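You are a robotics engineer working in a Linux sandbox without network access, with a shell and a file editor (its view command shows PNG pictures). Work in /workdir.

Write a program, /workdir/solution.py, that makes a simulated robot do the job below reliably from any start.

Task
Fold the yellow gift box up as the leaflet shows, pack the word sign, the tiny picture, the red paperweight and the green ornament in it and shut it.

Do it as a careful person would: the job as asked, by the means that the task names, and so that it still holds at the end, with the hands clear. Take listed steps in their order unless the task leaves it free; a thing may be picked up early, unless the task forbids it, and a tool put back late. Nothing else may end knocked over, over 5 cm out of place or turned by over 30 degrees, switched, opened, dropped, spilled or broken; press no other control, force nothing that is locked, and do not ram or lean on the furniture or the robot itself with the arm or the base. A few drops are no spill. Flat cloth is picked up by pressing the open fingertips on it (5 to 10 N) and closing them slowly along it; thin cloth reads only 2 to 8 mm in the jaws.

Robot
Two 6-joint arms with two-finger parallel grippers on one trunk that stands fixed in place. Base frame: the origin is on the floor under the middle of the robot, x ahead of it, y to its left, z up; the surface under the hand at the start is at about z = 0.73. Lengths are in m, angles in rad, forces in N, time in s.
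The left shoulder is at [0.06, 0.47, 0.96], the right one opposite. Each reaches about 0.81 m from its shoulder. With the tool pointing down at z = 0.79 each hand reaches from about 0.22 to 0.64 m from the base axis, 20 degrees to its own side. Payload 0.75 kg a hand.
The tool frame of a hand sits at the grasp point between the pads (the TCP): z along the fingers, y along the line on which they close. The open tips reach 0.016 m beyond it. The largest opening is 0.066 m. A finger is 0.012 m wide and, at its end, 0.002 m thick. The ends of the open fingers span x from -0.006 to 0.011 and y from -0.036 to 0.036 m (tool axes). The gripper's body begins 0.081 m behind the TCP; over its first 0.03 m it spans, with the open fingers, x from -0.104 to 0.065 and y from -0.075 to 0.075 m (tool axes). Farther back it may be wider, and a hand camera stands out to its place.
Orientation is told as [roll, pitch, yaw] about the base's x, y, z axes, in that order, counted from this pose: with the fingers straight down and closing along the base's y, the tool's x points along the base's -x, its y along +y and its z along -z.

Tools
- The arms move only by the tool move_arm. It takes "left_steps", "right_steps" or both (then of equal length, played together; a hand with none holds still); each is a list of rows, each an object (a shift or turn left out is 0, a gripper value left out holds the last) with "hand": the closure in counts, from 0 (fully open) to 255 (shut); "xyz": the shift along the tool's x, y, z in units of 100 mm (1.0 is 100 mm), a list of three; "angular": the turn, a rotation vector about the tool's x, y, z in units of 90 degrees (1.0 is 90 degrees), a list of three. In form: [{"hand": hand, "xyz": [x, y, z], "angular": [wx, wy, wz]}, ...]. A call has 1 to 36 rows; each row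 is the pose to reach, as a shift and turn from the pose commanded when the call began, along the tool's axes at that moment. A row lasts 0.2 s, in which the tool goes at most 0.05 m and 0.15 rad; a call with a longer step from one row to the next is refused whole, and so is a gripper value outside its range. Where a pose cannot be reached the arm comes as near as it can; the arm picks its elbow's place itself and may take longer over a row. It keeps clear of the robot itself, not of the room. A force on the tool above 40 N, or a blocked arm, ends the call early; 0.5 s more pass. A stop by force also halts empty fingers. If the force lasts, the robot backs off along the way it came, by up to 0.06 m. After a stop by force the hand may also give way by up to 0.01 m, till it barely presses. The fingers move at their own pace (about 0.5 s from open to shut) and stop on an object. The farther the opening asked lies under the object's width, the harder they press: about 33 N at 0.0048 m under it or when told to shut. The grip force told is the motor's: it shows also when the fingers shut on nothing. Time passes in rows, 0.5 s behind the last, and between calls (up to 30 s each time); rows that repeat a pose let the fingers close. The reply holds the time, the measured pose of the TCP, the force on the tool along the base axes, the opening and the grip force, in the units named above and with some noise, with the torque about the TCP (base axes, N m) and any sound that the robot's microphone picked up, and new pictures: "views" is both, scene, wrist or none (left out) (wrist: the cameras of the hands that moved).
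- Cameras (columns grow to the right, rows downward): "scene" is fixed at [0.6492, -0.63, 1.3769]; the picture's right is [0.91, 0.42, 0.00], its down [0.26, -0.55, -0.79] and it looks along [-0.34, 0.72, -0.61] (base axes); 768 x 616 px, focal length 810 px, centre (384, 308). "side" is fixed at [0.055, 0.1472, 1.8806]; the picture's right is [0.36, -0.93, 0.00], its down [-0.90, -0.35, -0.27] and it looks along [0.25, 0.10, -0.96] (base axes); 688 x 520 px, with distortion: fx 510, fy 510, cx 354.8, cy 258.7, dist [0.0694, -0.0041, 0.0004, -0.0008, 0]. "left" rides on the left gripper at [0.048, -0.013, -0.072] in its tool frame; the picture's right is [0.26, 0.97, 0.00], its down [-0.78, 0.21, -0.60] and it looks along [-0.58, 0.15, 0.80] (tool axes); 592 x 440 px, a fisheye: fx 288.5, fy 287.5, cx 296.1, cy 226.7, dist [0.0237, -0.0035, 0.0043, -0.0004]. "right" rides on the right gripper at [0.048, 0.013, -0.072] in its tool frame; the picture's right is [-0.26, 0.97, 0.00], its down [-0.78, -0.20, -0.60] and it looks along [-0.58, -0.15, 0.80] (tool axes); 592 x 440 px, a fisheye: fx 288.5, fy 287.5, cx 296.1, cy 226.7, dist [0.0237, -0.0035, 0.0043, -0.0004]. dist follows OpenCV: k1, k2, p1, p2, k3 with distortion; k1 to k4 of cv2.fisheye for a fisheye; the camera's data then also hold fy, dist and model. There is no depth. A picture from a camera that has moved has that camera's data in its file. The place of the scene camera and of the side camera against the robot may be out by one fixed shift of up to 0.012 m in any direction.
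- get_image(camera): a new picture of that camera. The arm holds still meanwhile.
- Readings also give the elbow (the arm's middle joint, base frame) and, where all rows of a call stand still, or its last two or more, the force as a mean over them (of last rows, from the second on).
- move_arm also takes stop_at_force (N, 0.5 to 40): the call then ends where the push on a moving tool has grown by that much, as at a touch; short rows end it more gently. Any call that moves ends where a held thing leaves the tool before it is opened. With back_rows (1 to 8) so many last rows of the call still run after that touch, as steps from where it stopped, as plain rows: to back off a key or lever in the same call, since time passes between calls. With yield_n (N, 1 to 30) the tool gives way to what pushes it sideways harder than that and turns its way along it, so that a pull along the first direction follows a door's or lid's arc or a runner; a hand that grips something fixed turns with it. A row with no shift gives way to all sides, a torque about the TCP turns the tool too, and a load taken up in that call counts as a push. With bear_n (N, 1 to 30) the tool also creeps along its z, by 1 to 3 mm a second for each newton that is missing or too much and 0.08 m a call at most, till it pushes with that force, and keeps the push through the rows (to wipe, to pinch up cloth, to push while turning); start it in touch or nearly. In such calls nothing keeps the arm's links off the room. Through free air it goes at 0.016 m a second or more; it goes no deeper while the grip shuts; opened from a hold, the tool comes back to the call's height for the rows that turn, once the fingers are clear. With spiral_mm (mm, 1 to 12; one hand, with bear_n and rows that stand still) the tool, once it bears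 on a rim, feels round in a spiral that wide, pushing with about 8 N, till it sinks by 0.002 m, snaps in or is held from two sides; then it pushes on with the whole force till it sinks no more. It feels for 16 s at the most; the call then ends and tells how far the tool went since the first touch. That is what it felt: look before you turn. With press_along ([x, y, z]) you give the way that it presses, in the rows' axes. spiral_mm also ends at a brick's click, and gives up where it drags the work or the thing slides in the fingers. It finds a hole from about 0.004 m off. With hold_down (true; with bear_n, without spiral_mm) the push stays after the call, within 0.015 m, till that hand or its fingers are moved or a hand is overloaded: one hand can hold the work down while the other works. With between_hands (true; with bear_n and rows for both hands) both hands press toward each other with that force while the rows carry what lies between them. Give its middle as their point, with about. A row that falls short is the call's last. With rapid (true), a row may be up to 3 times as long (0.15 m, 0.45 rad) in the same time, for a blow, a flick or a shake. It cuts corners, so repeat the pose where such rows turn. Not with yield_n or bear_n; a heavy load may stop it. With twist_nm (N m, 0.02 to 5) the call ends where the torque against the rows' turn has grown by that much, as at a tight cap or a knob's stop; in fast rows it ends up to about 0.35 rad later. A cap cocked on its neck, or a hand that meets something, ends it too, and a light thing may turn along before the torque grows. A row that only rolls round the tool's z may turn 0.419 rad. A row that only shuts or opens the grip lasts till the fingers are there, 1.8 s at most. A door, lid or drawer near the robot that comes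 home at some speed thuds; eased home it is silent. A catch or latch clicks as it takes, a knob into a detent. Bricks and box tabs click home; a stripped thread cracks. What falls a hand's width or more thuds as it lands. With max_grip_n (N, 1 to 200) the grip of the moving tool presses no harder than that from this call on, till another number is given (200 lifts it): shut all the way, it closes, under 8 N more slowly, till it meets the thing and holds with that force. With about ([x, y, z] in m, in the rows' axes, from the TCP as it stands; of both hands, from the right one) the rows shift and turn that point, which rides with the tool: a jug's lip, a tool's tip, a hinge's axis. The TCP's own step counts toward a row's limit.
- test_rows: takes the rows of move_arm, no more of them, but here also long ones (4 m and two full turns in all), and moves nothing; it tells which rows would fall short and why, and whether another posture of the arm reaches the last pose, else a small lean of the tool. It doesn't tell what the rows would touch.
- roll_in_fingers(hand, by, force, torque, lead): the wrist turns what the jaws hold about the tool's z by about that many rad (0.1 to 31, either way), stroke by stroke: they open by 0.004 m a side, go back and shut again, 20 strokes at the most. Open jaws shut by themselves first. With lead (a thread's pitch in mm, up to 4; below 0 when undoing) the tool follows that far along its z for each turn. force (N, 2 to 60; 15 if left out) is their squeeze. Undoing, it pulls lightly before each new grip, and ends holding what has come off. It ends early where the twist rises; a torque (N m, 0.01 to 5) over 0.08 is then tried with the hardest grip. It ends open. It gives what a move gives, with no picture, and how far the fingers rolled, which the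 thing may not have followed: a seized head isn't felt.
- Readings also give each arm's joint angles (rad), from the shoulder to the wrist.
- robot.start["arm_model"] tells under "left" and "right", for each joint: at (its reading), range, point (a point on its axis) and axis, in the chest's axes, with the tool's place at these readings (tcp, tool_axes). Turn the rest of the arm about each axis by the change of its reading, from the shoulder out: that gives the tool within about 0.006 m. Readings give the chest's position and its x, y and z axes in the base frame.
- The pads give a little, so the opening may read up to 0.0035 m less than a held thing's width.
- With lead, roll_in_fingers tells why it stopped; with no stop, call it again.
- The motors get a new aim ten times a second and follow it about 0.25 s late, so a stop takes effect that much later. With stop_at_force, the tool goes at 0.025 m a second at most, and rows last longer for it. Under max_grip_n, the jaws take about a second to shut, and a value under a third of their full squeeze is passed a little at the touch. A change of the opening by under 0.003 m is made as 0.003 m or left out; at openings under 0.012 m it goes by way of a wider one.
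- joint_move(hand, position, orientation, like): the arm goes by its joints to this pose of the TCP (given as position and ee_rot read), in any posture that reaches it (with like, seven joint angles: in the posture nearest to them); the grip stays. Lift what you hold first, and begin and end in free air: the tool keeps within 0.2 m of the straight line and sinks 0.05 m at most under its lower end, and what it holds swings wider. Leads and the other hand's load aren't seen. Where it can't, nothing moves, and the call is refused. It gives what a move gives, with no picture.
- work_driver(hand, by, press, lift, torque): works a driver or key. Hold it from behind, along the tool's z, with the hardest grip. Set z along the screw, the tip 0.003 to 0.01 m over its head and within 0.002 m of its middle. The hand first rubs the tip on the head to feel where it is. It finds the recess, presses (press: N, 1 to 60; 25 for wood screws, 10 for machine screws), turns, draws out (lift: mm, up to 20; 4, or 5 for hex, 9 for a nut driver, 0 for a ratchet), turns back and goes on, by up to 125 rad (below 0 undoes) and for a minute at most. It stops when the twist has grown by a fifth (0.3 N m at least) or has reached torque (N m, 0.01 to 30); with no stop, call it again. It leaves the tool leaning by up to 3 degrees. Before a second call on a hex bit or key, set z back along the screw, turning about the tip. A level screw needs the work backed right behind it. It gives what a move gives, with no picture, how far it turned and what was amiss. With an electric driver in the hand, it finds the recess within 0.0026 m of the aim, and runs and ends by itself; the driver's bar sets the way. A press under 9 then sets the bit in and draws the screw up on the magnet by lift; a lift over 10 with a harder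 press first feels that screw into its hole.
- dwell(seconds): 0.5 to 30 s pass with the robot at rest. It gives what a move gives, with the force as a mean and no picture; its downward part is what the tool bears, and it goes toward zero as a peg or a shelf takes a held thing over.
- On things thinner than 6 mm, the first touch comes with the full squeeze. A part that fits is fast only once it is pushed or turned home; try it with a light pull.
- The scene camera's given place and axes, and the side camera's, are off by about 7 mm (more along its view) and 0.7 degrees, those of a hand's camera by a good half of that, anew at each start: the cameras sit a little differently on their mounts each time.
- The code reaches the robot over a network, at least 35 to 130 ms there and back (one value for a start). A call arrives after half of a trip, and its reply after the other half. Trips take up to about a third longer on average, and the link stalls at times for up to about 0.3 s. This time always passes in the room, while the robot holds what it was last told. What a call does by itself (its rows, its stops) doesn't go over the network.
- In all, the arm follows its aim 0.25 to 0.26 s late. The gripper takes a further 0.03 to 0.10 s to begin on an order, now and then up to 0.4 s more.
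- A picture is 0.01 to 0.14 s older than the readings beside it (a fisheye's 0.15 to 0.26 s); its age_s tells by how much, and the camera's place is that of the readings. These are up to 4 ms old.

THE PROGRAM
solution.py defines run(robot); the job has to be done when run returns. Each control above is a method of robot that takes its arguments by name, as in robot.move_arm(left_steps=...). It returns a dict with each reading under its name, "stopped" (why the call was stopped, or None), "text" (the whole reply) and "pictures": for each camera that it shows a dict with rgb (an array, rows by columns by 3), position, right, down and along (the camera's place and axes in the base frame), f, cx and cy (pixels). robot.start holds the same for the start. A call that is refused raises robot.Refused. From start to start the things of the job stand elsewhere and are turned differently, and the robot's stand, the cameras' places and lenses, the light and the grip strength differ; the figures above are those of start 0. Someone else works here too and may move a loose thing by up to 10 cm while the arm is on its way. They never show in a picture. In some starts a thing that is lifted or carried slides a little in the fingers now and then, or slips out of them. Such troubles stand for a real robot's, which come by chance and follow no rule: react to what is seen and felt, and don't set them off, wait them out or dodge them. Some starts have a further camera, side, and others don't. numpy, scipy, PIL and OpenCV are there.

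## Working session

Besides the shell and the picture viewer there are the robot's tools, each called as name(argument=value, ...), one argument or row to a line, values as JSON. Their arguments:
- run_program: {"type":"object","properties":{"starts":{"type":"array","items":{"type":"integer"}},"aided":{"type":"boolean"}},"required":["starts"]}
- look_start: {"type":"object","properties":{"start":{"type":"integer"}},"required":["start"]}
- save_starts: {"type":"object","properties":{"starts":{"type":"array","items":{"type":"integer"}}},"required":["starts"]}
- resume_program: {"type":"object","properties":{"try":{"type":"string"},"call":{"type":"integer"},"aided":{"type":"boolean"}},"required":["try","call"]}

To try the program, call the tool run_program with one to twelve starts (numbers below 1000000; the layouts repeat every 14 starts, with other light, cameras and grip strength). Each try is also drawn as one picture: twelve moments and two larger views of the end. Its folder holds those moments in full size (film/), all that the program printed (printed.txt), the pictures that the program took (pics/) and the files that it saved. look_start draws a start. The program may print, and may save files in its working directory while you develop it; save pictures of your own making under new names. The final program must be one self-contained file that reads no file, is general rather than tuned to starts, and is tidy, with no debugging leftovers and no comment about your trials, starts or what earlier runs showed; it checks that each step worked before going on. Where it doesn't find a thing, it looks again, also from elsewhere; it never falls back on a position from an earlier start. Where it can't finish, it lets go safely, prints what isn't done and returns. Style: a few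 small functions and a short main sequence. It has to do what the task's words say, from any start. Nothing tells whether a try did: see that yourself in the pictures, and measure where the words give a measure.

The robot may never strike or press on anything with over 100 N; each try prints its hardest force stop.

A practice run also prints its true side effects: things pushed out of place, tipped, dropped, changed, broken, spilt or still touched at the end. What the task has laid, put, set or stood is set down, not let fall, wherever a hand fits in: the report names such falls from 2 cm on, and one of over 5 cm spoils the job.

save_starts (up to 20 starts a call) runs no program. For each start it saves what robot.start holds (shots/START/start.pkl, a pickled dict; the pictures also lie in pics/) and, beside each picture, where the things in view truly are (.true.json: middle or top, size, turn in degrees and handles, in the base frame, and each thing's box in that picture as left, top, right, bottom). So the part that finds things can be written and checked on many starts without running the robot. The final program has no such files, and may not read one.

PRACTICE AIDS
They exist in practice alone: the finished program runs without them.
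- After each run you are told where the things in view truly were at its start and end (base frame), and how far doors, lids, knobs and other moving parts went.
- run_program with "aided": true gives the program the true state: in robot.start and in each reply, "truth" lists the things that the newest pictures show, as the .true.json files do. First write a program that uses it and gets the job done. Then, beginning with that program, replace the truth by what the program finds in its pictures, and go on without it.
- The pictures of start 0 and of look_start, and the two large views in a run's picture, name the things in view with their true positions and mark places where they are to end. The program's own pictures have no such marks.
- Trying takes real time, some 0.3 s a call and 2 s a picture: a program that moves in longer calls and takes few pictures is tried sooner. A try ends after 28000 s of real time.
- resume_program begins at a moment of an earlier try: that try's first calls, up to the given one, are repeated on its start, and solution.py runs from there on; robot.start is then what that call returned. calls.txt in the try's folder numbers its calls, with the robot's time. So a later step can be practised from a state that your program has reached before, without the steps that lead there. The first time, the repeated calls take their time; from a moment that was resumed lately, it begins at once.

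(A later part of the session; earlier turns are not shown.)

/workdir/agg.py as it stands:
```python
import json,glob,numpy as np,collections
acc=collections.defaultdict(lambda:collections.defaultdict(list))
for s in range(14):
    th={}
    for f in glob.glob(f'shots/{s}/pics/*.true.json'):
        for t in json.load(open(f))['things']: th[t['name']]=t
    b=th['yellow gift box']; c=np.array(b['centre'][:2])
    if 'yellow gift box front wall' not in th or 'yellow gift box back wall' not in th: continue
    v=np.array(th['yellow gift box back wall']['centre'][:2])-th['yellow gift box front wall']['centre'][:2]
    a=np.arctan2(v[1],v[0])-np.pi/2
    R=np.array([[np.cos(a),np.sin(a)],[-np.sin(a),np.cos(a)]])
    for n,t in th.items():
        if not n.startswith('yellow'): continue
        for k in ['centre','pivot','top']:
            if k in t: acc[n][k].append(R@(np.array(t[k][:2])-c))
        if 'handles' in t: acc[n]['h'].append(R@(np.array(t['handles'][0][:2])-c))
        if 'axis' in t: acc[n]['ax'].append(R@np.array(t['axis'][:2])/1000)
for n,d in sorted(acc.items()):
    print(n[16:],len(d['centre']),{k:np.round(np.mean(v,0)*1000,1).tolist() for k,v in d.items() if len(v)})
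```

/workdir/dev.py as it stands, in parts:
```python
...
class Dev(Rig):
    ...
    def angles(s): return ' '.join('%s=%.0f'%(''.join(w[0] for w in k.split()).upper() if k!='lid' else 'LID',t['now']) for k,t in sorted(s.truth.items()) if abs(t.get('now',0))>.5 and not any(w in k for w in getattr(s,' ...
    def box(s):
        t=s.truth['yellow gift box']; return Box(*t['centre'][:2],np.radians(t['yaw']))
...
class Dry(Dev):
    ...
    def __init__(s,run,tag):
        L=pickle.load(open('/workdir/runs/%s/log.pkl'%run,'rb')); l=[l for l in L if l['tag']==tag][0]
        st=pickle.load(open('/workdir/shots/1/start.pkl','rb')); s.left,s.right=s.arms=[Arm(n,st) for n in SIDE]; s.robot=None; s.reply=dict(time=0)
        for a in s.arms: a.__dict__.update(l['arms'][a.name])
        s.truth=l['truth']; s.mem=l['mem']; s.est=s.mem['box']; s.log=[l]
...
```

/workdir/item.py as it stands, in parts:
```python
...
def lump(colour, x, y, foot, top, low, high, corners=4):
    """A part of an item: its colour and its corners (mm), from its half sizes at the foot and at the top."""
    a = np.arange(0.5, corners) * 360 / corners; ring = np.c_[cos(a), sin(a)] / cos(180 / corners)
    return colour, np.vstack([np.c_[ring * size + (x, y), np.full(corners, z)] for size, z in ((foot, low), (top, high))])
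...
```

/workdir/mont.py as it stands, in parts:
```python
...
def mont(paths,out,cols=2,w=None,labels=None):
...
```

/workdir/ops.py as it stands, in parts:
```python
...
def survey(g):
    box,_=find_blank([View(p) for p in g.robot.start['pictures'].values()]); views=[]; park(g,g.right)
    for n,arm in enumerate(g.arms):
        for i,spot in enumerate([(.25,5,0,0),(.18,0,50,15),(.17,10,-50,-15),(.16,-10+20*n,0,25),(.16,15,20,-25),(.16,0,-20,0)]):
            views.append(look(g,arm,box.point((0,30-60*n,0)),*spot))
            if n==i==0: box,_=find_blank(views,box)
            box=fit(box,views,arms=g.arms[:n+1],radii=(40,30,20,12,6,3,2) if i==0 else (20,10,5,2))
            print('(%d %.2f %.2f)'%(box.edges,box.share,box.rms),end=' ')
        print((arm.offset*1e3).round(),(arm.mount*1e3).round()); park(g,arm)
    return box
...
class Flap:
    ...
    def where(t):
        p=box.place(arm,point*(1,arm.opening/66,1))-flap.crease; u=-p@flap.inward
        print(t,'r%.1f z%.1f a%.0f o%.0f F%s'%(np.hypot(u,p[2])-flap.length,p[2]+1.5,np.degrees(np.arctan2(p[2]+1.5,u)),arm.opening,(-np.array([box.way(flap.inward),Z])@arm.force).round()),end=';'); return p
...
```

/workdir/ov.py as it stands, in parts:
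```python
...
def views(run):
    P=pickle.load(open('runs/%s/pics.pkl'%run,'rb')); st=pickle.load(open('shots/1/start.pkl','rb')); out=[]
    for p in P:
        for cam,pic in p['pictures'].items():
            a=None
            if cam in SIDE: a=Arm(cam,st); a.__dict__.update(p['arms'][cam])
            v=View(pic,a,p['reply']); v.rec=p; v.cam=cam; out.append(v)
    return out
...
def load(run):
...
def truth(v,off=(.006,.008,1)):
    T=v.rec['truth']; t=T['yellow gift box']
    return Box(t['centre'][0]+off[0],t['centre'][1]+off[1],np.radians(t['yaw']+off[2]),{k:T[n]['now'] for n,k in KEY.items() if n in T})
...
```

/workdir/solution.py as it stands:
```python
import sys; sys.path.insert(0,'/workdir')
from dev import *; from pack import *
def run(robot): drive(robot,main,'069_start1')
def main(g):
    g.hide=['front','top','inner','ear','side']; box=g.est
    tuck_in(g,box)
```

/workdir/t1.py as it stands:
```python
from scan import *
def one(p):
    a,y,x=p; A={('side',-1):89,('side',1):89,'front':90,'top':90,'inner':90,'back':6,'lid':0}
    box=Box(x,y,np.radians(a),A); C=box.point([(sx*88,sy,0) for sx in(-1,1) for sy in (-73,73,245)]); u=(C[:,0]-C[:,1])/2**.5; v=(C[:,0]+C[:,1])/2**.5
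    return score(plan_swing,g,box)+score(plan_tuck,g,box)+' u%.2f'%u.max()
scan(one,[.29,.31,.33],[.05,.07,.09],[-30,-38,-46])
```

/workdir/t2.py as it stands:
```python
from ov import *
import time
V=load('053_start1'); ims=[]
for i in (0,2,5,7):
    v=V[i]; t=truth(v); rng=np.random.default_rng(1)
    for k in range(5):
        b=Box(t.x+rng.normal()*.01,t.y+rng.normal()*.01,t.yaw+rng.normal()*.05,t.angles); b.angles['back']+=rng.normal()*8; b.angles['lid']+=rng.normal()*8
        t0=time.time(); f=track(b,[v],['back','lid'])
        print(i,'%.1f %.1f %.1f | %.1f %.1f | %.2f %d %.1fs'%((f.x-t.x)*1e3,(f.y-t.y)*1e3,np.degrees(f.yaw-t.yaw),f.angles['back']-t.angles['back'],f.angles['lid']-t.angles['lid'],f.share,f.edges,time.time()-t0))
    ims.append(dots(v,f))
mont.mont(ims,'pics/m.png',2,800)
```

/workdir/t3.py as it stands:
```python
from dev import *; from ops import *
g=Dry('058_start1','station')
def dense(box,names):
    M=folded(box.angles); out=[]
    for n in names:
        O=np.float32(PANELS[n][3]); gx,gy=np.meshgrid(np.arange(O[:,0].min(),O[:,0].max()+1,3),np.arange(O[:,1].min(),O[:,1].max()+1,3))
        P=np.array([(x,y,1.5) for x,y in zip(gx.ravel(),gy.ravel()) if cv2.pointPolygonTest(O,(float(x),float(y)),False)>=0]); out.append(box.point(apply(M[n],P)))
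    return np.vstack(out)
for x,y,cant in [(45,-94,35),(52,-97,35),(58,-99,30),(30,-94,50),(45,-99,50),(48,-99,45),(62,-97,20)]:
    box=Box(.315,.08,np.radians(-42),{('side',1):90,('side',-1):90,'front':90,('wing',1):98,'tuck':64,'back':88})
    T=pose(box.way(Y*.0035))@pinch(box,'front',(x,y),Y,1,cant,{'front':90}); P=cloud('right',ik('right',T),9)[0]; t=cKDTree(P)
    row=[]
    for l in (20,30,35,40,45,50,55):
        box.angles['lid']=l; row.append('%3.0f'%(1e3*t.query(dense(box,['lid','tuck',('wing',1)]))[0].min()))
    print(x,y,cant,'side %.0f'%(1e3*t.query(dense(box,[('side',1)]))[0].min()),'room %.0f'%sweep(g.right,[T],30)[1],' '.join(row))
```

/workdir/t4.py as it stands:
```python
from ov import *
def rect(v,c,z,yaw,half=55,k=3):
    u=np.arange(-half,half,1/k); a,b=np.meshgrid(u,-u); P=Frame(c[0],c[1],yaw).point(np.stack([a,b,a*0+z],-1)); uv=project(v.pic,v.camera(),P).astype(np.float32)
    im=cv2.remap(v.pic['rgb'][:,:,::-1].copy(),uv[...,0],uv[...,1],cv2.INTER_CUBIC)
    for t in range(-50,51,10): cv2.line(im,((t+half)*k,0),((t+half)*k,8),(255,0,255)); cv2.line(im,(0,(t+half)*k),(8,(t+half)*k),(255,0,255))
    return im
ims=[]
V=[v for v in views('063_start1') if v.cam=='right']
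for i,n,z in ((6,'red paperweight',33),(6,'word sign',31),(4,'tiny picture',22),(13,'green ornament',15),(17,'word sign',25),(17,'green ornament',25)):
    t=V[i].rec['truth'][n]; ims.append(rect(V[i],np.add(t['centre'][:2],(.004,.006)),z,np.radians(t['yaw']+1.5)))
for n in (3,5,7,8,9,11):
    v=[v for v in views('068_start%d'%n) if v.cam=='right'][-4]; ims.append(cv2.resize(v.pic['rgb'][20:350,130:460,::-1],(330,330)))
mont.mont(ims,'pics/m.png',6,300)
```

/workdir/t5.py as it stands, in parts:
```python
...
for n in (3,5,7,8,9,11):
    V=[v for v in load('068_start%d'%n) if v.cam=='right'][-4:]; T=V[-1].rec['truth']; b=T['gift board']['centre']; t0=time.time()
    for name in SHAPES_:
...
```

```bash
mkdir -p /workdir/src /workdir/old && cd /workdir && mv an?.py agg.py fit?.py t1.py t2.py t3.py t4.py cal5.pkl old/ 2>/dev/null
cat > src/p1.py <<'E'
"""Folds the gift box as its leaflet shows, packs the four gifts in it and shuts it.

Poses are 4x4 matrices in the base frame, in m. Points on the box, the gifts and the fingers are in mm,
and crease angles in degrees. The box's frame lies under the middle of its base, with y towards the lid.
"""
import re
from collections import namedtuple
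from itertools import product

import cv2
import numpy as np
from numpy.linalg import inv, norm
from scipy.ndimage import gaussian_filter, gaussian_filter1d, map_coordinates, maximum_filter1d
from scipy.spatial import cKDTree
from scipy.spatial.transform import Rotation

X, Y, Z = np.eye(3)
TABLE = 0.73


class Trouble(Exception):
    """Something did not go as planned."""


# ---------------------------------------------------------------- geometry

def sin(degrees):
    return np.sin(np.radians(degrees))


def cos(degrees):
    return np.cos(np.radians(degrees))


def unit(v):
    return np.asarray(v, float) / norm(v)


def turn(axis, degrees):
    """The rotation about a unit axis."""
    K = np.array([[0, -axis[2], axis[1]], [axis[2], 0, -axis[0]], [-axis[1], axis[0], 0]])
    return np.eye(3) + sin(degrees) * K + (1 - cos(degrees)) * K @ K


def rotvec(R):
    return Rotation.from_matrix(R).as_rotvec()


def pose(position, axes=np.eye(3)):
    T = np.eye(4)
    T[:3, :3], T[:3, 3] = axes, position
    return T


def twist(six):
    return pose(six[:3], Rotation.from_rotvec(six[3:]).as_matrix())


def apply(T, points):
    return np.asarray(points) @ T[:3, :3].T + T[:3, 3]


def moved(T, mm):
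    return pose(np.asarray(mm) / 1000) @ T


def backed(T, mm):
    """The tool's pose drawn back along its fingers."""
    return moved(T, -T[:3, 2] * mm)


def blend(A, B, share):
    step = Rotation.from_rotvec(share * rotvec(A[:3, :3].T @ B[:3, :3])).as_matrix()
    return pose(A[:3, 3] * (1 - share) + B[:3, 3] * share, A[:3, :3] @ step)


def gap(A, B):
    """The distance (m) and the angle (rad) between two poses."""
    return norm(A[:3, 3] - B[:3, 3]), norm(rotvec(A[:3, :3].T @ B[:3, :3]))


def aim(fingers, back):
    """Tool axes with the fingers along one direction and the hand's bulky side towards another."""
    z = unit(fingers)
    x = -unit(back - (back @ z) * z)
    return np.array([x, np.cross(z, x), z]).T


def lean(way, tilt, back=None):
    """Tool axes with the fingers tilted from straight down towards a level direction."""
    return aim(unit(way) * sin(tilt) - Z * cos(tilt), way if back is None else back)


def block(*spans, step=12):
    """Points on the faces of a cuboid."""
    axes = [np.linspace(low, high, int((high - low) / step) + 2) for low, high in spans]
    points = np.stack(np.meshgrid(*axes), -1).reshape(-1, 3)
    return points[((points == points.min(0)) | (points == points.max(0))).any(1)]


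def cloud(*parts):
    return cKDTree(np.vstack([np.zeros(3), *parts]))


def distance(things, points):
    """How near (mm, 60 at the most) the points come to a cloud."""
    return min(things.query(points, distance_upper_bound=0.06)[0].min(), 0.06) * 1000


class Frame:
    """A frame that lies on the table."""

    def __init__(self, x, y, yaw):
        self.x, self.y, self.yaw = x, y, yaw
        self.T = pose([x, y, TABLE], turn(Z, yaw))

    def point(self, mm):
        return apply(self.T, np.asarray(mm) / 1000)

    def way(self, v):
        return self.T[:3, :3] @ v

    def local(self, points):
        return apply(inv(self.T), points) * 1000

    def tool(self, mm, axes, finger):
        """The tool's pose, with these axes, that puts a point of the fingers at a point of the frame."""
        return self.T @ pose((np.asarray(mm) - axes @ finger) / 1000, axes)


E
cat > src/p2.py <<'E'
# ---------------------------------------------------------------- the arms

HANDS = {'left': -1, 'right': 1}
DOWN = np.diag([-1.0, 1, -1])
OPEN = 66
TIP = np.array([0, 0, 16.0])
LIMITS = np.array([[-3.1, 3.1], [-1.8, 1.25], [0.45, 3.1], [-3.1, 3.1], [0.03, 2.2], [-3.1, 3.1]])
STIFFNESS = np.array([70, 280, 330, 32, 130, 30.0])  # N m per rad
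# How far the joints stay behind their orders (rad), as a constant and per m of reach.
SAG = np.array([[0, 22, -13, 0, 8, 0], [0, -60, 35, 0, -20, 0]]) / 1000
DEADBAND = np.array([[1.4, 3.5, 7.5, 3.7, 3.2, 1.5], [0, 23, 0, 0, 0, 0]]) / 1000
# The robot's own shelf lies behind this x and below this z.
SHELF = 0.175, 0.85
FINGER = np.array([(x * (6 + 21 * min(t, 1)), y, 16 - 64 * t) for t in np.arange(0, 1.45, 0.12)
                   for x in (-1, 0, 1) for y in (4 * min(t, 1), 2 + 26 * min(t, 1))])
PALM = np.vstack([block((-22, 18), (-77, 77), (-100, -75)), block((-40, 22), (-32, 32), (-230, -100), step=16),
                  block((-120, -40), (-23, 23), (-140, -96), step=16), block((18, 65), (-22, 22), (-95, -70), step=16)])
FOREARM = np.array([(cos(a), sin(a)) for a in range(0, 360, 45)]) * 0.03


def wrapped(angle):
    return (angle + np.pi) % (2 * np.pi) - np.pi


def toe(axes, across=0.0):
    """The lowest point of the shut fingertips, or of the one whose inner face is that far from the middle."""
    return np.array([-6 * np.clip(axes[2, 0] * 20, -1, 1), across or -2 * np.clip(axes[2, 1] * 5, -1, 1), 16])


def fingertip(axes, way, opening):
    """The tip of the finger that lies towards a direction."""
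    return np.array([0, opening / 2 * np.sign(axes[:, 1] @ way), 16])


class Arm:
    """One arm: its shape, its errors, where it is, and what it must be told to get somewhere."""

    def __init__(self, name, reply):
        self.name, self.side = name, HANDS[name]
        self.shoulder = np.array([0.06, -0.47 * self.side, 0.96])
        self.offset, self.mount = np.zeros((2, 6))  # errors of the joints' readings and of the camera's place
        self.bias, self.sag, self.heading, self.load = np.zeros((4, 6))
        self.read(reply)
        self.command, self.goal, self.grip, self.astray = self.reading, self.q, OPEN, False

    def read(self, reply):
        name = self.name
        self.reading = pose(reply[name + '_position'], Rotation.from_euler('xyz', reply[name + '_ee_rot']).as_matrix() @ DOWN)
        self.opening = reply[name + '_opening'] * 1000
        self.q = np.delete(reply[name + '_joint angles'], 2)
        try:
            finer = self.joints(self.reading, self.q)
        except Trouble:
            return
        if np.abs(finer - self.q).max() < 0.01:
            self.q = finer

    def chain(self, q):
        """The tool's pose at these joint angles, a point on each joint's axis, and the axes."""
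        place, R, points, axes = self.shoulder, np.eye(3), [], []
        roll = Z * self.side
        for axis, angle, link in zip((roll, Y, Y, roll, Y, roll), np.degrees(q), (0 * Z, X * 0.06 + Z * 0.3, Z * 0.3, 0 * Z, 0 * Z, Z * 0.2)):
            points.append(place)
            axes.append(R @ axis)
            R = R @ turn(axis, angle)
            place = place + R @ link
        return pose(place, R), np.array(points), np.array(axes)

    def joints(self, T, near=None):
        """The joint angles that give a pose."""
        wrist = T[:3, 3] - 0.2 * T[:3, 2] - self.shoulder
        far, upper, bend = norm(wrist), np.hypot(0.06, 0.3), np.arctan2(0.06, 0.3)
        if far > upper + 0.299:
            raise Trouble('the %s hand does not reach' % self.name)
        swing = np.arctan2(wrist[1], wrist[0])
        lift = np.arctan2(norm(wrist[:2]), wrist[2]) - np.arccos((upper ** 2 + far ** 2 - 0.09) / (2 * upper * far)) - bend
        elbow = np.pi - np.arccos((upper ** 2 + 0.09 - far ** 2) / (0.6 * upper)) + bend
        M = (turn(Z, np.degrees(swing)) @ turn(Y, np.degrees(lift + elbow))).T @ T[:3, :3]
        first, pitch, last = np.arctan2(M[1, 2], M[0, 2]), np.arccos(np.clip(M[2, 2], -1, 1)), np.arctan2(M[2, 1], -M[2, 0])
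        postures = [np.array([self.side * swing, lift, elbow, self.side * wrapped(first + flip), pitch * np.cos(flip),
                              self.side * wrapped(last + flip)]) for flip in (0, np.pi)]
        return postures[0] if near is None else min(postures, key=lambda q: np.abs(wrapped(q - near)).sum())

    @property
    def pose(self):
        return self.chain(self.q + self.offset)[0]

    def point(self, finger):
        return apply(self.pose, np.asarray(finger) / 1000)

    def hull(self, q=None, opening=None):
        """Points on both fingers, the palm and the forearm; as they stand now, unless told otherwise."""
        T, points, axes = self.chain(self.q + self.offset if q is None else q)
        finger = FINGER + Y * (self.opening if opening is None else opening) / 2
        forearm = np.linspace(points[2], points[3], 14)[:, None] + FOREARM @ [axes[2], np.cross(axes[2], axes[3])]
        return [apply(T, part / 1000) for part in (finger, finger * (1, -1, 1), PALM)] + [forearm.reshape(-1, 3)]

    def sweep(self, poses, opening):
        """The arm's hulls at the poses, and the room (mm) left to its limits, the table and the shelf."""
        try:
            Q = np.array([self.joints(T) for T in poses])
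        except Trouble:
            return None, -np.inf
        slack = min((Q - LIMITS[:, 0]).min(), (LIMITS[:, 1] - Q).min(), 1.5 - np.abs(np.diff(Q, axis=0)).max(initial=0))
        if slack < 0:
            return None, -np.inf
        hulls = np.array([np.vstack(self.hull(q, opening)) for q in Q])
        shelf = np.maximum(hulls[..., 0] - SHELF[0], hulls[..., 2] - SHELF[1]).min()
        return hulls, min(slack * 150, shelf * 1000, (hulls[:, 2 * len(FINGER):, 2].min() - TABLE) * 1000)

    def orders(self, poses, forces=None, finger=TIP):
        """Joint orders that take the true tool through the poses while a point of the fingers exerts the forces."""
        q, before, orders = self.q if forces is None else self.goal, self.load, []
        for i, T in enumerate(poses):
            last, q = q, self.joints(T, q + self.offset) - self.offset
            _, points, axes = self.chain(q)
            if forces is None:
                self.load = before * max(0, 1 - (i + 1) / min(3, len(poses)))
            else:
                self.load = np.cross(axes, apply(T, finger / 1000) - points) @ forces[i] / STIFFNESS
            reach = np.array([1, norm((points[4] - points[0])[:2])])
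            self.heading = np.clip(self.heading + (q - last) / 0.0012, -1, 1)
            self.sag = reach @ SAG + self.bias
            orders.append(q + self.load + self.sag + self.heading * (reach @ DEADBAND))
        self.goal = q
        return orders

    def row(self, T):
        step = inv(self.command) @ T
        return dict(hand=int(round(255 * (1 - self.grip / OPEN))), xyz=(step[:3, 3] * 10).tolist(),
                    angular=(rotvec(step[:3, :3]) / (np.pi / 2)).tolist())


class Rig:
    """Moves both arms."""

    def __init__(self, robot):
        self.robot, self.heard, self.slipped = robot, '', False
        self.left, self.right = self.arms = [Arm(name, robot.start) for name in HANDS]

    def other(self, arm):
        return self.right if arm is self.left else self.left

    def call(self, control, **arguments):
        try:
            reply = getattr(self.robot, control)(**arguments)
        except self.robot.Refused as refusal:
            raise Trouble('a move was refused: %s' % refusal)
        self.heard += ' '.join(re.findall('heard: .*', reply['text']))
        if control != 'get_image':
            for arm in self.arms:
                arm.read(reply)
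        return reply

    def play(self, orders, **options):
        """Sends joint orders, {arm: [q, ...]}, as rows."""
        rows, last = [], {arm: arm.command for arm in orders}
        for i in range(max(map(len, orders.values()))):
            new = {arm: arm.chain(Q[min(i, len(Q) - 1)])[0] for arm, Q in orders.items()}
            count = int(max(max(np.divide(gap(last[arm], new[arm]), (0.048, 0.145))) for arm in orders)) + 1
            rows += [{arm: blend(last[arm], new[arm], (k + 1) / count) for arm in orders} for k in range(count)]
            last = new
        while rows:
            sent, rows = rows[:36], rows[36:]
            reply = self.call('move_arm', **{arm.name + '_steps': [arm.row(row[arm]) for row in sent] for arm in orders}, **options)
            for arm in orders:
                arm.command = sent[-1][arm]
            rows = self.unplayed(reply, sent) + rows

    def unplayed(self, reply, sent):
        """The rows that are to be sent again because a call ended early."""
        if 'out of reach' in reply['text']:
            for arm in sent[0]:
                arm.command, arm.load, arm.astray = arm.chain(arm.q + arm.sag)[0], np.zeros(6), True
            raise Trouble('a hand fell short')
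        if not reply['stopped']:
            return []
        for arm in self.arms:
            arm.command, arm.load = arm.reading, np.zeros(6)
        if 'left the tool' not in reply['stopped']:
            raise Trouble('a hand was stopped by force')
        self.slipped = True
        rest = sent[int(re.search(r'row (\d+)', reply['stopped']).group(1)) - 1:]
        return [{arm: blend(arm.command, T, share) for arm, T in rest[0].items()} for share in (0.33, 0.67)] + rest

    def go(self, arm, *poses, step=15, grip=None, rest=1, free=True, **options):
        """Moves along straight lines, step mm to a row. Where the hand ends free, the miss corrects later orders."""
        path = [arm.pose]
        for T in poses:
            last = path[-1]
            count = max(1, int(np.ceil(max(np.divide(gap(last, T), (step / 1000, min(0.1, step * 0.008)))) - 1e-6)))
            path += [blend(last, T, (i + 1) / count) for i in range(count)]
        if step > 6:
            path[-1:] = [blend(*path[-2:], share) for share in (0.6, 0.9, 1)]
        if grip is not None:
            arm.grip = min(grip, OPEN)
        start, Q = arm.q, arm.orders(path[1:])
        self.play({arm: Q + Q[-1:] * rest}, **options)
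        miss = arm.goal - arm.q
        if free and rest and np.abs(miss).max() < 0.03:
            arm.bias = arm.bias + miss * np.where(np.abs(arm.q - start) > 0.004, 0.45, 0.15)

    def bear(self, arm, poses, forces, finger=TIP, **options):
        """Moves a row to a pose, with the forces."""
        Q = arm.orders(poses, forces, finger)
        self.play({arm: Q + Q[-1:]}, **options)

    def regain(self, arm):
        """Gives an arm that fell short a known command again."""
        arm.astray = False
        self.call('joint_move', hand=arm.name, position=arm.command[:3, 3].tolist(), like=np.insert(arm.q, 2, 0).tolist(),
                  orientation=Rotation.from_matrix(arm.command[:3, :3] @ DOWN).as_euler('xyz').tolist())

    def wait(self, seconds):
        self.call('dwell', seconds=seconds)


class Strut:
    """A hand that keeps its place along one direction by pushing as hard as that takes."""

    def __init__(self, arm, finger, way):
        self.arm, self.finger, self.way, self.force, self.target = arm, finger, way, 0.0, None

    def orders(self, T, extra=0):
        self.target = apply(T, self.finger / 1000)
        return self.arm.orders([T] * 3, [self.way * self.force + extra] * 3, self.finger)

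    def learn(self):
        _, points, axes = self.arm.chain(self.arm.q)
        place = self.arm.point(self.finger)
        give = ((np.cross(axes, place - points) @ self.way) ** 2 / STIFFNESS).sum()
        self.force = np.clip(self.force + 0.8 * ((self.target - place) @ self.way) / give, 0, 14)


E
cat > src/p3.py <<'E'
# ---------------------------------------------------------------- the box

CARD = 3.0
Panel = namedtuple('Panel', 'parent crease way outline')


def make_panels():
    """The flat blank: each panel's parent, a point of its crease, the way it extends from there, and its outline."""
    middle = {
        'base': (None, (0, 0), Y, [(85.5, -70.6), (85.5, 70.6)]),
        'front': ('base', (0, -70.6), -Y, [(85.5, -70.6), (85.5, -109.5)]),
        'top': ('front', (0, -109.5), -Y, [(82.5, -109.5), (82.3, -116.4)]),
        'inner': ('top', (0, -116.4), -Y, [(82.3, -116.4), (81.3, -154.9), (65.5, -154.9), (63, -157.4), (31.5, -157.4), (29, -154.9)]),
        'back': ('base', (0, 70.6), Y, [(85.5, 70.6), (85.5, 109.7)]),
        'lid': ('back', (0, 109.7), Y, [(81.2, 109.7), (81.2, 241)]),
        'tuck': ('lid', (0, 241), Y, [(76.2, 241), (65.3, 273)])}
    paired = {
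        'side': ('base', (85.5, 0), X, [(85.5, -67.2), (125, -67.2), (125, 67.2), (85.5, 67.2)]),
        'front ear': ('%s side', (0, -67.2), -Y, [(88.5, -67.2), (88.5, -117.9), (113.6, -117.9), (123, -97), (123, -67.2)]),
        'back ear': ('%s side', (0, 67.2), Y, [(88.5, 67.2), (88.5, 114.4), (113.2, 114.4), (123, 94), (123, 67.2)]),
        'wing': ('lid', (81.2, 0), X, [(81.2, 115), (90.8, 118.5), (100.1, 128.2), (107.1, 139.4), (112.5, 151.5), (112.5, 223.4), (81.2, 235.7)])}
    panels = {name: Panel(parent, np.array([*crease, CARD / 2]), way, np.array(half + [(-x, y) for x, y in half[::-1]]))
              for name, (parent, crease, way, half) in middle.items()}
    for (hand, s), (name, (parent, crease, way, outline)) in product(HANDS.items(), paired.items()):
        panels[hand + ' ' + name] = Panel(parent.replace('%s', hand), np.array([*crease, CARD / 2]) * (s, 1, 1), way * (s, 1, 1),
                                          np.array(outline) * (s, 1))
    return panels


PANELS = make_panels()
NAMES = list(PANELS)


def make_edges():
    """Points on all edges of both faces: their panel, place, direction, way into the panel, and crease (-1 on a cut edge)."""
    rows = []
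    for name, panel in PANELS.items():
        spin = np.sign(cv2.contourArea(np.float32(panel.outline), True))
        for a, b in zip(panel.outline, np.roll(panel.outline, -1, 0)):
            along = np.r_[unit(b - a), 0]
            for p in np.linspace(a, b, 2 * int(np.ceil(norm(b - a) / 4)) + 1)[1::2]:
                joined = [other for other in NAMES if other != name
                          and cv2.pointPolygonTest(np.float32(PANELS[other].outline), tuple(p), True) > -0.2]
                crease = NAMES.index(name if joined[0] == panel.parent else joined[0]) if joined else -1
                rows += [(NAMES.index(name), (*p, z), along, spin * np.cross(Z, along), crease) for z in (0, CARD)]
    return [np.array(column) for column in zip(*rows)]


OWNER, FLAT, ALONG, INWARD, CREASE = make_edges()
STENCILS = [cv2.erode(cv2.fillPoly(np.zeros((600, 600), np.uint8), [np.int32((panel.outline + 300) * 8 + 0.5)], 1, shift=3),
                      np.ones((2, 2), np.uint8)) for panel in PANELS.values()]


def folded(angles):
    """Where each panel is (mm, box frame) at these crease angles."""
    places = {'base': np.eye(4)}
    for name in NAMES[1:]:
        parent, crease, way, _ = PANELS[name]
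        R = turn(np.cross(way, Z), angles.get(name, 0))
        places[name] = places[parent] @ pose(crease - R @ crease, R)
    return places


def side_of(name):
    return HANDS.get(name.split()[0], 0)


class Box(Frame):
    """Where the box lies and how far each of its creases is folded."""

    def __init__(self, x, y, yaw, angles):
        super().__init__(x, y, yaw)
        self.angles = {**dict.fromkeys(NAMES, 0), **angles}

    def bent(self, angles):
        return Box(self.x, self.y, self.yaw, {**self.angles, **angles})

    def at(self, x, y, yaw):
        return Box(x, y, yaw, self.angles)

    def edges(self, shift=0.0):
        """The edge points, shifted along their edges, and which of them show as edges."""
        places = np.array(list(folded(self.angles).values()))[OWNER]
        bend = np.array([self.angles[name] for name in NAMES] + [0])[CREASE]
        flat = FLAT + shift * ALONG + INWARD * (FLAT[:, 2] / 2 * np.tan(np.radians(np.clip(bend, 0, 120)) / 2))[:, None]
        return self.point(np.einsum('nij,nj->ni', places[:, :3, :3], flat) + places[:, :3, 3]), (CREASE < 0) | (bend > 25)

    def faces(self):
        """The outlines of both faces of each panel."""
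        return [self.point(apply(M, np.insert(panel.outline, 2, z, 1)))
                for M, panel in zip(folded(self.angles).values(), PANELS.values()) for z in (0, CARD)]

    def standing(self, spared=()):
        """Points on what stands up from the table, leaving out the spared panels."""
        points = self.edges()[0]
        return points[(points[:, 2] > TABLE + 0.012) & ~np.isin(OWNER, [NAMES.index(name) for name in spared])]

    def in_sight(self, eye, points):
        """Which of the points no panel hides from the eye."""
        seen = np.ones(len(points), bool)
        for M, stencil in zip(folded(self.angles).values(), STENCILS):
            start, ends = apply(inv(M), self.local(points)), apply(inv(M), self.local(eye))
            t = (CARD / 2 - start[:, 2]) / (ends[2] - start[:, 2] + 1e-9)
            u, v = np.clip((start + t[:, None] * (ends - start))[:, :2] + 300.5, 0, 599).astype(int).T
            seen &= ~((t > 0) & (t < 1) & (stencil[v, u] > 0))
        return seen

    def tipped(self, y, degrees):
        """The move that tips the box about its line at y, so that the other end rises."""
        T = self.T @ pose(Y * y / 1000)
        return T @ pose(0, turn(X, -np.sign(y) * degrees)) @ inv(T)


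class Flap:
    """A flap whose parent lies on the table, seen at one place along its crease."""

    def __init__(self, name, along):
        panel = PANELS[name]
        self.inward, self.along = -panel.way, np.abs(np.cross(Z, panel.way))
        self.crease = panel.crease + self.along * along
        self.length = ((panel.outline - panel.crease[:2]) @ panel.way[:2]).max()

    def out(self, angle):
        """The way from the crease to the free edge."""
        return Z * sin(angle) - self.inward * cos(angle)

    def under(self, angle, radius):
        """A point of the face that lay on the table."""
        return self.crease + self.out(angle) * radius - self.out(angle + 90) * CARD / 2


E
```

```text
(no output)
```

```bash
cd /workdir && python3 - <<'E'
s=open('src/p2.py').read()
s=s.replace("""        for arm in self.arms:
            arm.command, arm.load = arm.reading, np.zeros(6)
        if 'left the tool'""","""        for arm in self.arms:
            if arm in sent[0]:
                arm.command, arm.load = arm.reading, np.zeros(6)
            else:
                arm.astray = True
        if 'left the tool'""").replace('"""Gives an arm that fell short a known command again."""','"""Gives an arm whose command is in doubt a known one again."""')
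open('src/p2.py','w').write(s)
E
cat > src/p4.py <<'E'
# ---------------------------------------------------------------- seeing the box

def sample(image, uv, outside=0.0):
    if image.ndim == 3:
        return np.stack([sample(layer, uv, outside) for layer in np.moveaxis(image, -1, 0)], -1)
    return map_coordinates(image, [uv[..., 1], uv[..., 0]], order=1, cval=outside)


def painted(shape, polygons):
    image = np.zeros(shape, np.uint8)
    for polygon in polygons:
        cv2.fillPoly(image, [np.int32(np.clip(polygon, -3e3, 3e3) * 8 + 0.5)], 1, shift=3)
    return image


def convex(points):
    return cv2.convexHull(np.float32(points))[:, 0]


def square(size):
    return np.ones((size, size), np.uint8)


class View:
    """A picture. In it, card is 1 on yellow card, -1 off it and 0 where it is too dark; clear is 0 on the robot's hands."""

    def __init__(self, picture, arms, arm=None):
        self.picture, self.arm = picture, arm
        u, _, v = np.linalg.svd(np.array([picture['right'], picture['down'], picture['along']]).T)
        self.told = pose(picture['position'], u @ v)
        if arm:
            self.q, self.held = arm.q, inv(arm.reading) @ self.told
        self.smooth = gaussian_filter(np.float32(picture['rgb']), (0.7, 0.7, 0))
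        self.mark_hands(arms)
        self.mark_card()
        self.mark_tones()

    def camera(self, errors=None):
        if not self.arm:
            return self.told
        offset, mount = (self.arm.offset, self.arm.mount) if errors is None else errors
        return self.arm.chain(self.q + offset)[0] @ twist(mount) @ self.held

    def project(self, points, camera=None):
        x, y, z = np.moveaxis(apply(inv(self.camera() if camera is None else camera), points), -1, 0)
        picture, k = self.picture, self.picture.get('dist')
        if picture.get('model') == 'fisheye':
            r = np.hypot(x, y) + 1e-12
            angle = np.minimum(np.arctan2(r, z), 1.75)
            u, v = np.array([x, y]) * angle * np.polyval([*k[::-1], 1], angle ** 2) / r
        else:
            u, v = np.array([x, y]) / np.maximum(z, 1e-3)
            if k is not None:
                u, v = np.array([u, v]) * np.polyval([k[4], k[1], k[0], 1], np.minimum(u * u + v * v, 2))
        return np.stack([picture['cx'] + picture['f'] * u, picture['cy'] + picture.get('fy', picture['f']) * v], -1)

    def mark_hands(self, arms):
        ahead = inv(self.camera())
        parts = [part[apply(ahead, part)[:, 2] > 0.005] for arm in arms for part in arm.hull()[:2 if arm is self.arm else 4]]
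        hidden = painted(self.smooth.shape[:2], [convex(self.project(part)) for part in parts if len(part)])
        self.clear = 1.0 - cv2.dilate(hidden, square(13))

    def mark_card(self):
        red, green, blue = np.moveaxis(self.smooth + 8, -1, 0)
        self.yellow, warm = np.log(green / blue), np.log(red / green)
        tint = self.yellow - warm
        bright = tint[green > 0.75 * np.percentile(green, 90)]
        wood = np.median(np.r_[0.1, bright[(bright > 0) & (bright < 0.27)]])
        card = np.median(np.r_[0.6, bright[bright > wood + 0.12]])
        self.card = np.where((tint > wood + np.clip(0.45 * (card - wood), 0.07, 0.22)) & (warm > -0.1), 1.0, -1.0) * (green > 62)
        near = cv2.dilate(np.uint8(self.card > 0), square(11)) * self.clear
        light = np.log(self.smooth + 20)
        self.slopes = [np.stack(np.gradient(layer)[::-1], -1) * near[..., None]
                       for layer in (light[..., 1] / 0.025, (light[..., 1] - light[..., 2]) / 0.02)]

    def mark_tones(self):
        """Redness, blueness and brightness, with the table's wood as the standard."""
        red, green, blue = np.moveaxis(np.log(self.smooth + 12), -1, 0)
        tones = np.stack([red - green, blue - green, green], -1)
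        wood = (self.card < 0) & (red > blue) & (np.abs(red - green - 0.1) < 0.2)
        wood &= green >= np.median(np.r_[0, green[wood]])
        self.tones = tones - np.median(np.vstack([tones[wood], (0.14, -0.2, 5.3)]), 0) + (0.14, -0.2, 0)

    def outline(self):
        """Points on the outline of the card, and their outward normals."""
        slope = np.stack(np.gradient(self.yellow)[::-1], -1)
        size = norm(slope, axis=-1)
        v, u = np.nonzero((size > 0.02) & (self.card != 0))
        p, n, peak = np.c_[u, v], -slope[v, u] / size[v, u, None], size[v, u]
        before, after = sample(size, p - n), sample(size, p + n)
        keep = (peak >= before) & (peak > after) & (sample(self.card, p - 3 * n) > 0.9)
        keep &= (sample(self.card, p + 3 * n) < -0.9) & (sample(self.card, p + 5 * n) < -0.9)
        p = p + n * (0.5 * (before - after) / np.minimum(before - 2 * peak + after, -1e-6))[:, None]
        return p[keep][::3], n[keep][::3]

    def cover(self, box):
        return painted(self.card.shape, [self.project(face) for face in box.faces()]).astype(float)

    def edges(self, box):
        """The edge points of the box that should show: their numbers, pixels and normals."""
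        points, real = box.edges()
        uv = self.project(points)
        along = self.project(box.edges(1.0)[0]) - uv
        size = norm(along, axis=1)
        index = np.nonzero(real & box.in_sight(self.camera()[:3, 3], points) & (sample(self.clear, uv) > 0.5) & (size > 0.15))[0]
        return index, uv[index], along[index, ::-1] * (1, -1) / size[index, None]

    def evidence(self, uv, normals, reach):
        """How much each pixel along the normals looks like an edge, from 0 to 1."""
        line = uv[:, None] + np.arange(-reach, reach + 1)[:, None] * normals[:, None]
        size = np.sqrt(sum((sample(slope, line) * normals[:, None]).sum(-1) ** 2 for slope in self.slopes))
        return (size / np.hypot(1, maximum_filter1d(size, 7))) ** 2

    def support(self, box):
        """How much the picture bears out each edge point that should show, from 0 to 1."""
        return self.evidence(*self.edges(box)[1:], 4)[:, 3:6].max(1)


def ground(cell):
    x, y = np.meshgrid(np.arange(-0.1, 0.95, cell), np.arange(-0.65, 0.75, cell))
    return np.stack([x, y, np.full_like(x, TABLE)], -1)


def search(box, views, yaws):
    """The place, anywhere on the table, where the box best covers the card in the views."""
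    grid, best = ground(0.005), (-np.inf, box)
    seen = [np.float32(sample(view.card * view.clear, view.project(grid))) for view in views]
    for yaw in yaws:
        score, faces = 0, box.at(box.x, box.y, yaw).faces()
        for view, card in zip(views, seen):
            eye = view.camera()[:3, 3]
            shadows = [eye + (face - eye) * (TABLE - eye[2]) / np.minimum(face[:, 2:] - eye[2], -0.03) for face in faces]
            shape = painted((131, 131), [(shadow[:, :2] - (box.x, box.y)) / 0.005 + 65 for shadow in shadows])
            score = score + cv2.filter2D(card, -1, np.float32(shape), borderType=cv2.BORDER_CONSTANT)
        if score.max() > best[0]:
            best = score.max(), box.at(*grid.reshape(-1, 3)[score.argmax(), :2], yaw)
    return best[1]


def pair_outlines(box, view, found, radius):
    """Matches points found on the card's outline with edge points of the box: their numbers, the pixels and the normals."""
    index, uv, normals = view.edges(box)
    cover = view.cover(box)
    ahead, behind = (sample(cover, uv + s * normals, 1) for s in (2, -2))
    outer = (np.minimum(ahead, behind) < 0.3) & (np.abs(ahead - behind) > 0.5)
    normals = (normals * np.sign(behind - ahead)[:, None])[outer]
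    reach = 2.5 * radius + 8
    miss, k = cKDTree(np.c_[uv[outer], normals * reach]).query(np.c_[found[0], found[1] * reach])
    return index[outer][k[miss < reach]], found[0][miss < reach], normals[k[miss < reach]]


def calibrate(box, views, arms, radii):
    """Fits the flat blank's place and the arms' errors to its outline in the views. Gives it and the share of points that fit."""
    sigma = np.r_[0.01, 0.01, 3, ([0.01, 0.02, 0.02, 0.04, 0.04, 0.04] + [0.004] * 3 + [0.007] * 3) * len(arms)]
    mean = np.r_[box.x, box.y, box.yaw, np.zeros(12 * len(arms))]
    x = np.r_[0, 0, 0, np.ravel([(arm.offset, arm.mount) for arm in arms])] / sigma
    outlines = [view.outline() for view in views]

    def unpack(x):
        values = mean + x * sigma
        return box.at(*values[:3]), dict(zip(arms, values[3:].reshape(-1, 2, 6)))

    def misses(x):
        blank, errors = unpack(x)
        points = blank.edges()[0]
        return np.concatenate([((view.project(points[index], view.camera(errors[view.arm])) - uv) * normals).sum(1)
                               for view, (index, uv, normals) in zip(views, pairs)])

    for radius in radii:
        pairs = [pair_outlines(unpack(x)[0], view, found, radius) for view, found in zip(views, outlines)]
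        for _ in range(3):
            r = misses(x)
            J = np.array([misses(x + 1e-3 * step) - r for step in np.eye(len(x))]).T / 1e-3
            weight = 1 / (1 + (2 * r / radius) ** 2) / (1.5 * radius) ** 2
            x = x - np.linalg.solve(J.T @ (J * weight[:, None]) + np.eye(len(x)), J.T @ (weight * r) + x)
        for arm, errors in unpack(x)[1].items():
            arm.offset, arm.mount = errors
    good = np.abs(misses(x)) < 1.5
    return unpack(x)[0], good.sum() / max(len(good), 100 * len(views))


def track(box, views, creases=(), spreads=(1, 0.5, 0.15)):
    """The place near the box's, and the angles of these creases, that put its edges best on those in the views."""
    sigma = np.r_[0.012, 0.012, 3, [12] * len(creases)]
    mean = np.r_[box.x, box.y, box.yaw, [box.angles[name] for name in creases]]
    x, random = np.zeros(len(sigma)), np.random.default_rng(0)

    def made(x):
        values = mean + x * sigma
        return box.at(*values[:3]).bent(dict(zip(creases, values[3:])))

    for spread in spreads:
        reach, nudged = int(8 + 50 * spread), np.array([made(x + 0.02 * step).edges()[0] for step in np.eye(len(x))])
        shown = [(view, *view.edges(made(x))) for view in views]
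        J = np.hstack([((view.project(nudged[:, index]) - uv) * normals).sum(-1) / 0.02 for view, index, uv, normals in shown])
        evidence = np.vstack([view.evidence(uv, normals, reach) for view, _, uv, normals in shown])
        centre, scatter = np.zeros(len(x)), np.eye(len(x)) * spread ** 2
        for blur in np.geomspace(max(5 * spread, 1), 0.7, 7):
            steps = random.multivariate_normal(centre, scatter, 600)
            table = np.pad(gaussian_filter1d(evidence, blur), ((0, 0), (1, 1)))
            score = table[np.arange(len(table)), np.clip(steps @ J + reach + 1.5, 0, 2 * reach + 2).astype(int)].sum(1)
            best = steps[np.argsort(2 / blur * ((x + steps) ** 2).sum(1) - score)[:40]]
            centre, scatter = best.mean(0), np.cov(best.T) * 1.3 + 1e-6 * np.eye(len(x))
        x = x + centre
    return made(x)


def agreement(box, views):
    """How well the box explains the views: its edges lie on edges, and it covers the card."""
    return sum((view.support(box) - 0.4).sum() + (view.cover(box) * view.card * view.clear).sum() / 120 for view in views)


def certainty(box, views):
    """The share of the box's edges that the views bear out."""
    support = np.concatenate([view.support(box) for view in views])
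    return support.sum() / max(len(support), 200)


class Table:
    """The table from above: its outline, and points on the board with the gifts and on anything tall."""

    def __init__(self, views, box):
        self.grid = ground(0.005)
        layers = []
        for view in views:
            uv, rays = view.project(self.grid), apply(inv(view.camera()), self.grid)
            shown = (sample(view.clear, uv) > 0.5) & (rays[..., 2] > 0.42 * norm(rays, axis=-1))
            layers.append(np.ma.array(sample(view.tones, uv), mask=np.dstack([~shown] * 3)))
        _, blue, light = np.moveaxis(np.ma.median(np.ma.stack(layers), 0).filled(-9), -1, 0)
        top = max(self.patches((blue < -0.12) & (light > -0.6)), key=np.count_nonzero)
        self.outline = convex(self.grid[top][:, :2])
        lumps = self.patches((blue > -0.12) & self.filled(top) & (self.grid[..., 0] > SHELF[0] + 0.03))
        self.tall = [self.ring(self.filled(lump), z) for lump in lumps if np.median(light[lump]) > -0.35 for z in range(0, 330, 12)]
        dark = [self.filled(lump) for lump in lumps if np.median(light[lump]) <= -0.35]
        board = min(dark, key=lambda lump: abs(lump.sum() - 1700), default=np.zeros_like(top))
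        self.board = self.grid[board]
        self.low = [self.board + Z * 0.008, self.grid[cv2.erode(np.uint8(board), square(7)) > 0] + Z * 0.033]

    @staticmethod
    def patches(mask):
        count, labels = cv2.connectedComponents(cv2.morphologyEx(np.uint8(mask), cv2.MORPH_OPEN, square(3)))
        return [labels == k for k in range(1, count) if (labels == k).sum() > 150]

    @staticmethod
    def filled(patch):
        return painted(patch.shape, [convex(np.argwhere(patch)[:, ::-1])]) > 0

    def ring(self, patch, height):
        return self.grid[patch & (cv2.erode(np.uint8(patch), square(3)) == 0)][::2] + Z * height / 1000

    def room_for(self, box):
        """The room (mm) that the box has there, from the table's edge, the things on it and the shelf."""
        corners = box.point(np.insert(PANELS['base'].outline, 2, 0, 1))
        edge = min(cv2.pointPolygonTest(self.outline, (float(x), float(y)), True) for x, y, _ in corners)
        shelf = box.standing()[:, 0].min(initial=1) - SHELF[0]
        return min(edge * 1000, shelf * 1000, distance(cloud(*self.tall, *self.low), box.edges()[0][::4]))


E
cat > build.py <<'E'
import glob
open('/workdir/box.py','w').write(''.join(open(f).read() for f in sorted(glob.glob('/workdir/src/p*.py'))).rstrip()+'\n')
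E
python3 build.py; cat > ov2.py <<'E'
from box import *
import pickle, mont
np.set_printoptions(precision=3,suppress=True,linewidth=200)
ST=pickle.load(open('/workdir/shots/1/start.pkl','rb'))
def old_views(run):
    out=[]
    for p in pickle.load(open('runs/%s/pics.pkl'%run,'rb')):
        for cam,pic in p['pictures'].items():
            arms=[Arm(n,p['reply']) for n in HANDS]
            for a in arms: a.offset,a.mount=p['arms'][a.name]['offset'],p['arms'][a.name]['mount']
            v=View(pic,arms,{a.name:a for a in arms}.get(cam)); v.rec=p; v.cam=cam; v.arms=arms; out.append(v)
    return out
def dots(v,box):
    im=v.picture['rgb'][:,:,::-1].copy(); im[v.clear<.5]//=2
    for p in v.edges(box)[1]: cv2.circle(im,tuple((p*8).round().astype(int).tolist()),8,(255,0,0),-1,cv2.LINE_AA,3)
    return im
E
cat > t6.py <<'E'
from ov2 import *; import time
ims=[]; out={}
for n in (0,2,3,4,5,6,7,8,9,10,11,13):
    V=[v for v in old_views('068_start%d'%n) if v.arm][:12]; last=V[-1].rec['arms']; arms=V[-1].arms; A={a.name:a for a in arms}
    old={a.name:a.offset.copy() for a in arms}
    for v in V: v.arm=A[v.arm.name]
    st=pickle.load(open('shots/%d/start.pkl'%n,'rb')); t0=time.time()
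    b=search(Box(.35,.1,0,{}),[View(p,[Arm(k,st) for k in HANDS]) for k,p in st['pictures'].items()],range(-180,180,4)); t1=time.time()
    b0=V[-1].rec['truth']['yellow gift box']; b2,share=calibrate(b,V,arms,(20,10,5,2)); t2=time.time()
    T=Table(V,b2); t3=time.time()
    print(n,'%.0f %.0f %.0f | %.0f %.0f %.1f'%((b.x-b0['centre'][0])*1e3,(b.y-b0['centre'][1])*1e3,b.yaw-b0['yaw'],(b2.x-b0['centre'][0])*1e3,(b2.y-b0['centre'][1])*1e3,b2.yaw-b0['yaw']),round(share,2),'cert %.2f'%certainty(b2,V),len(T.board),'room %.0f'%T.room_for(b2),'t %.1f %.1f %.1f'%(t1-t0,t2-t1,t3-t2))
    out[n]=(b2,T)
    v=V[0]; im=np.full(T.grid.shape,255,np.uint8); px=lambda P:np.int32((np.asarray(P)[:,:2]-(-.1,-.65))/.005+.5)
    cv2.polylines(im,[px(T.outline)],True,(0,128,0))
    for P,c in [(np.vstack(T.tall+[np.zeros((1,3))]),(0,0,255)),(T.low[0],(128,128,128)),(T.low[1],(60,60,60)),(b2.edges()[0],(0,180,220))]:
        q=px(P); im[q[:,1],q[:,0]]=c
    ims.append(im.transpose(1,0,2)[::-1,::-1].copy())
mont.mont(ims,'pics/m.png',4,400); pickle.dump(out,open('tables.pkl','wb'))
E
python3 t6.py
```

```text
0 -5 17 2 | -2 4 0.5 0.96 cert 0.87 1525 room 48 t 1.5 1.4 0.2
2 -11 -3 -1 | -3 -1 -0.4 0.97 cert 0.87 1636 room 39 t 1.5 1.4 0.2
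3 -2 -4 -1 | 0 4 1.2 0.94 cert 0.81 1521 room 15 t 1.6 1.5 0.2
4 -1 4 1 | -5 -2 -0.4 0.94 cert 0.76 976 room 41 t 1.5 1.5 0.2
5 16 3 1 | -2 -2 -0.1 0.95 cert 0.90 1630 room 31 t 1.5 1.4 0.2
6 10 -3 1 | 3 2 0.1 0.97 cert 0.89 1674 room 60 t 1.5 1.4 0.2
7 -7 -7 -1 | 4 3 -0.6 0.96 cert 0.91 1655 room 60 t 1.5 1.4 0.2
8 -2 6 0 | -3 -1 0.4 0.94 cert 0.86 1609 room 54 t 1.5 1.4 0.2
9 -7 1 1 | 9 0 -0.2 0.97 cert 0.91 1554 room 53 t 1.5 1.4 0.2
10 6 11 -2 | 2 0 0.5 0.97 cert 0.91 1648 room 23 t 1.5 1.4 0.2
11 -2 -6 0 | 2 5 0.6 0.97 cert 0.91 1589 room 19 t 1.5 1.4 0.2
13 -7 1 -2 | 2 1 -0.3 0.95 cert 0.88 1055 room 60 t 1.5 1.4 0.2
```

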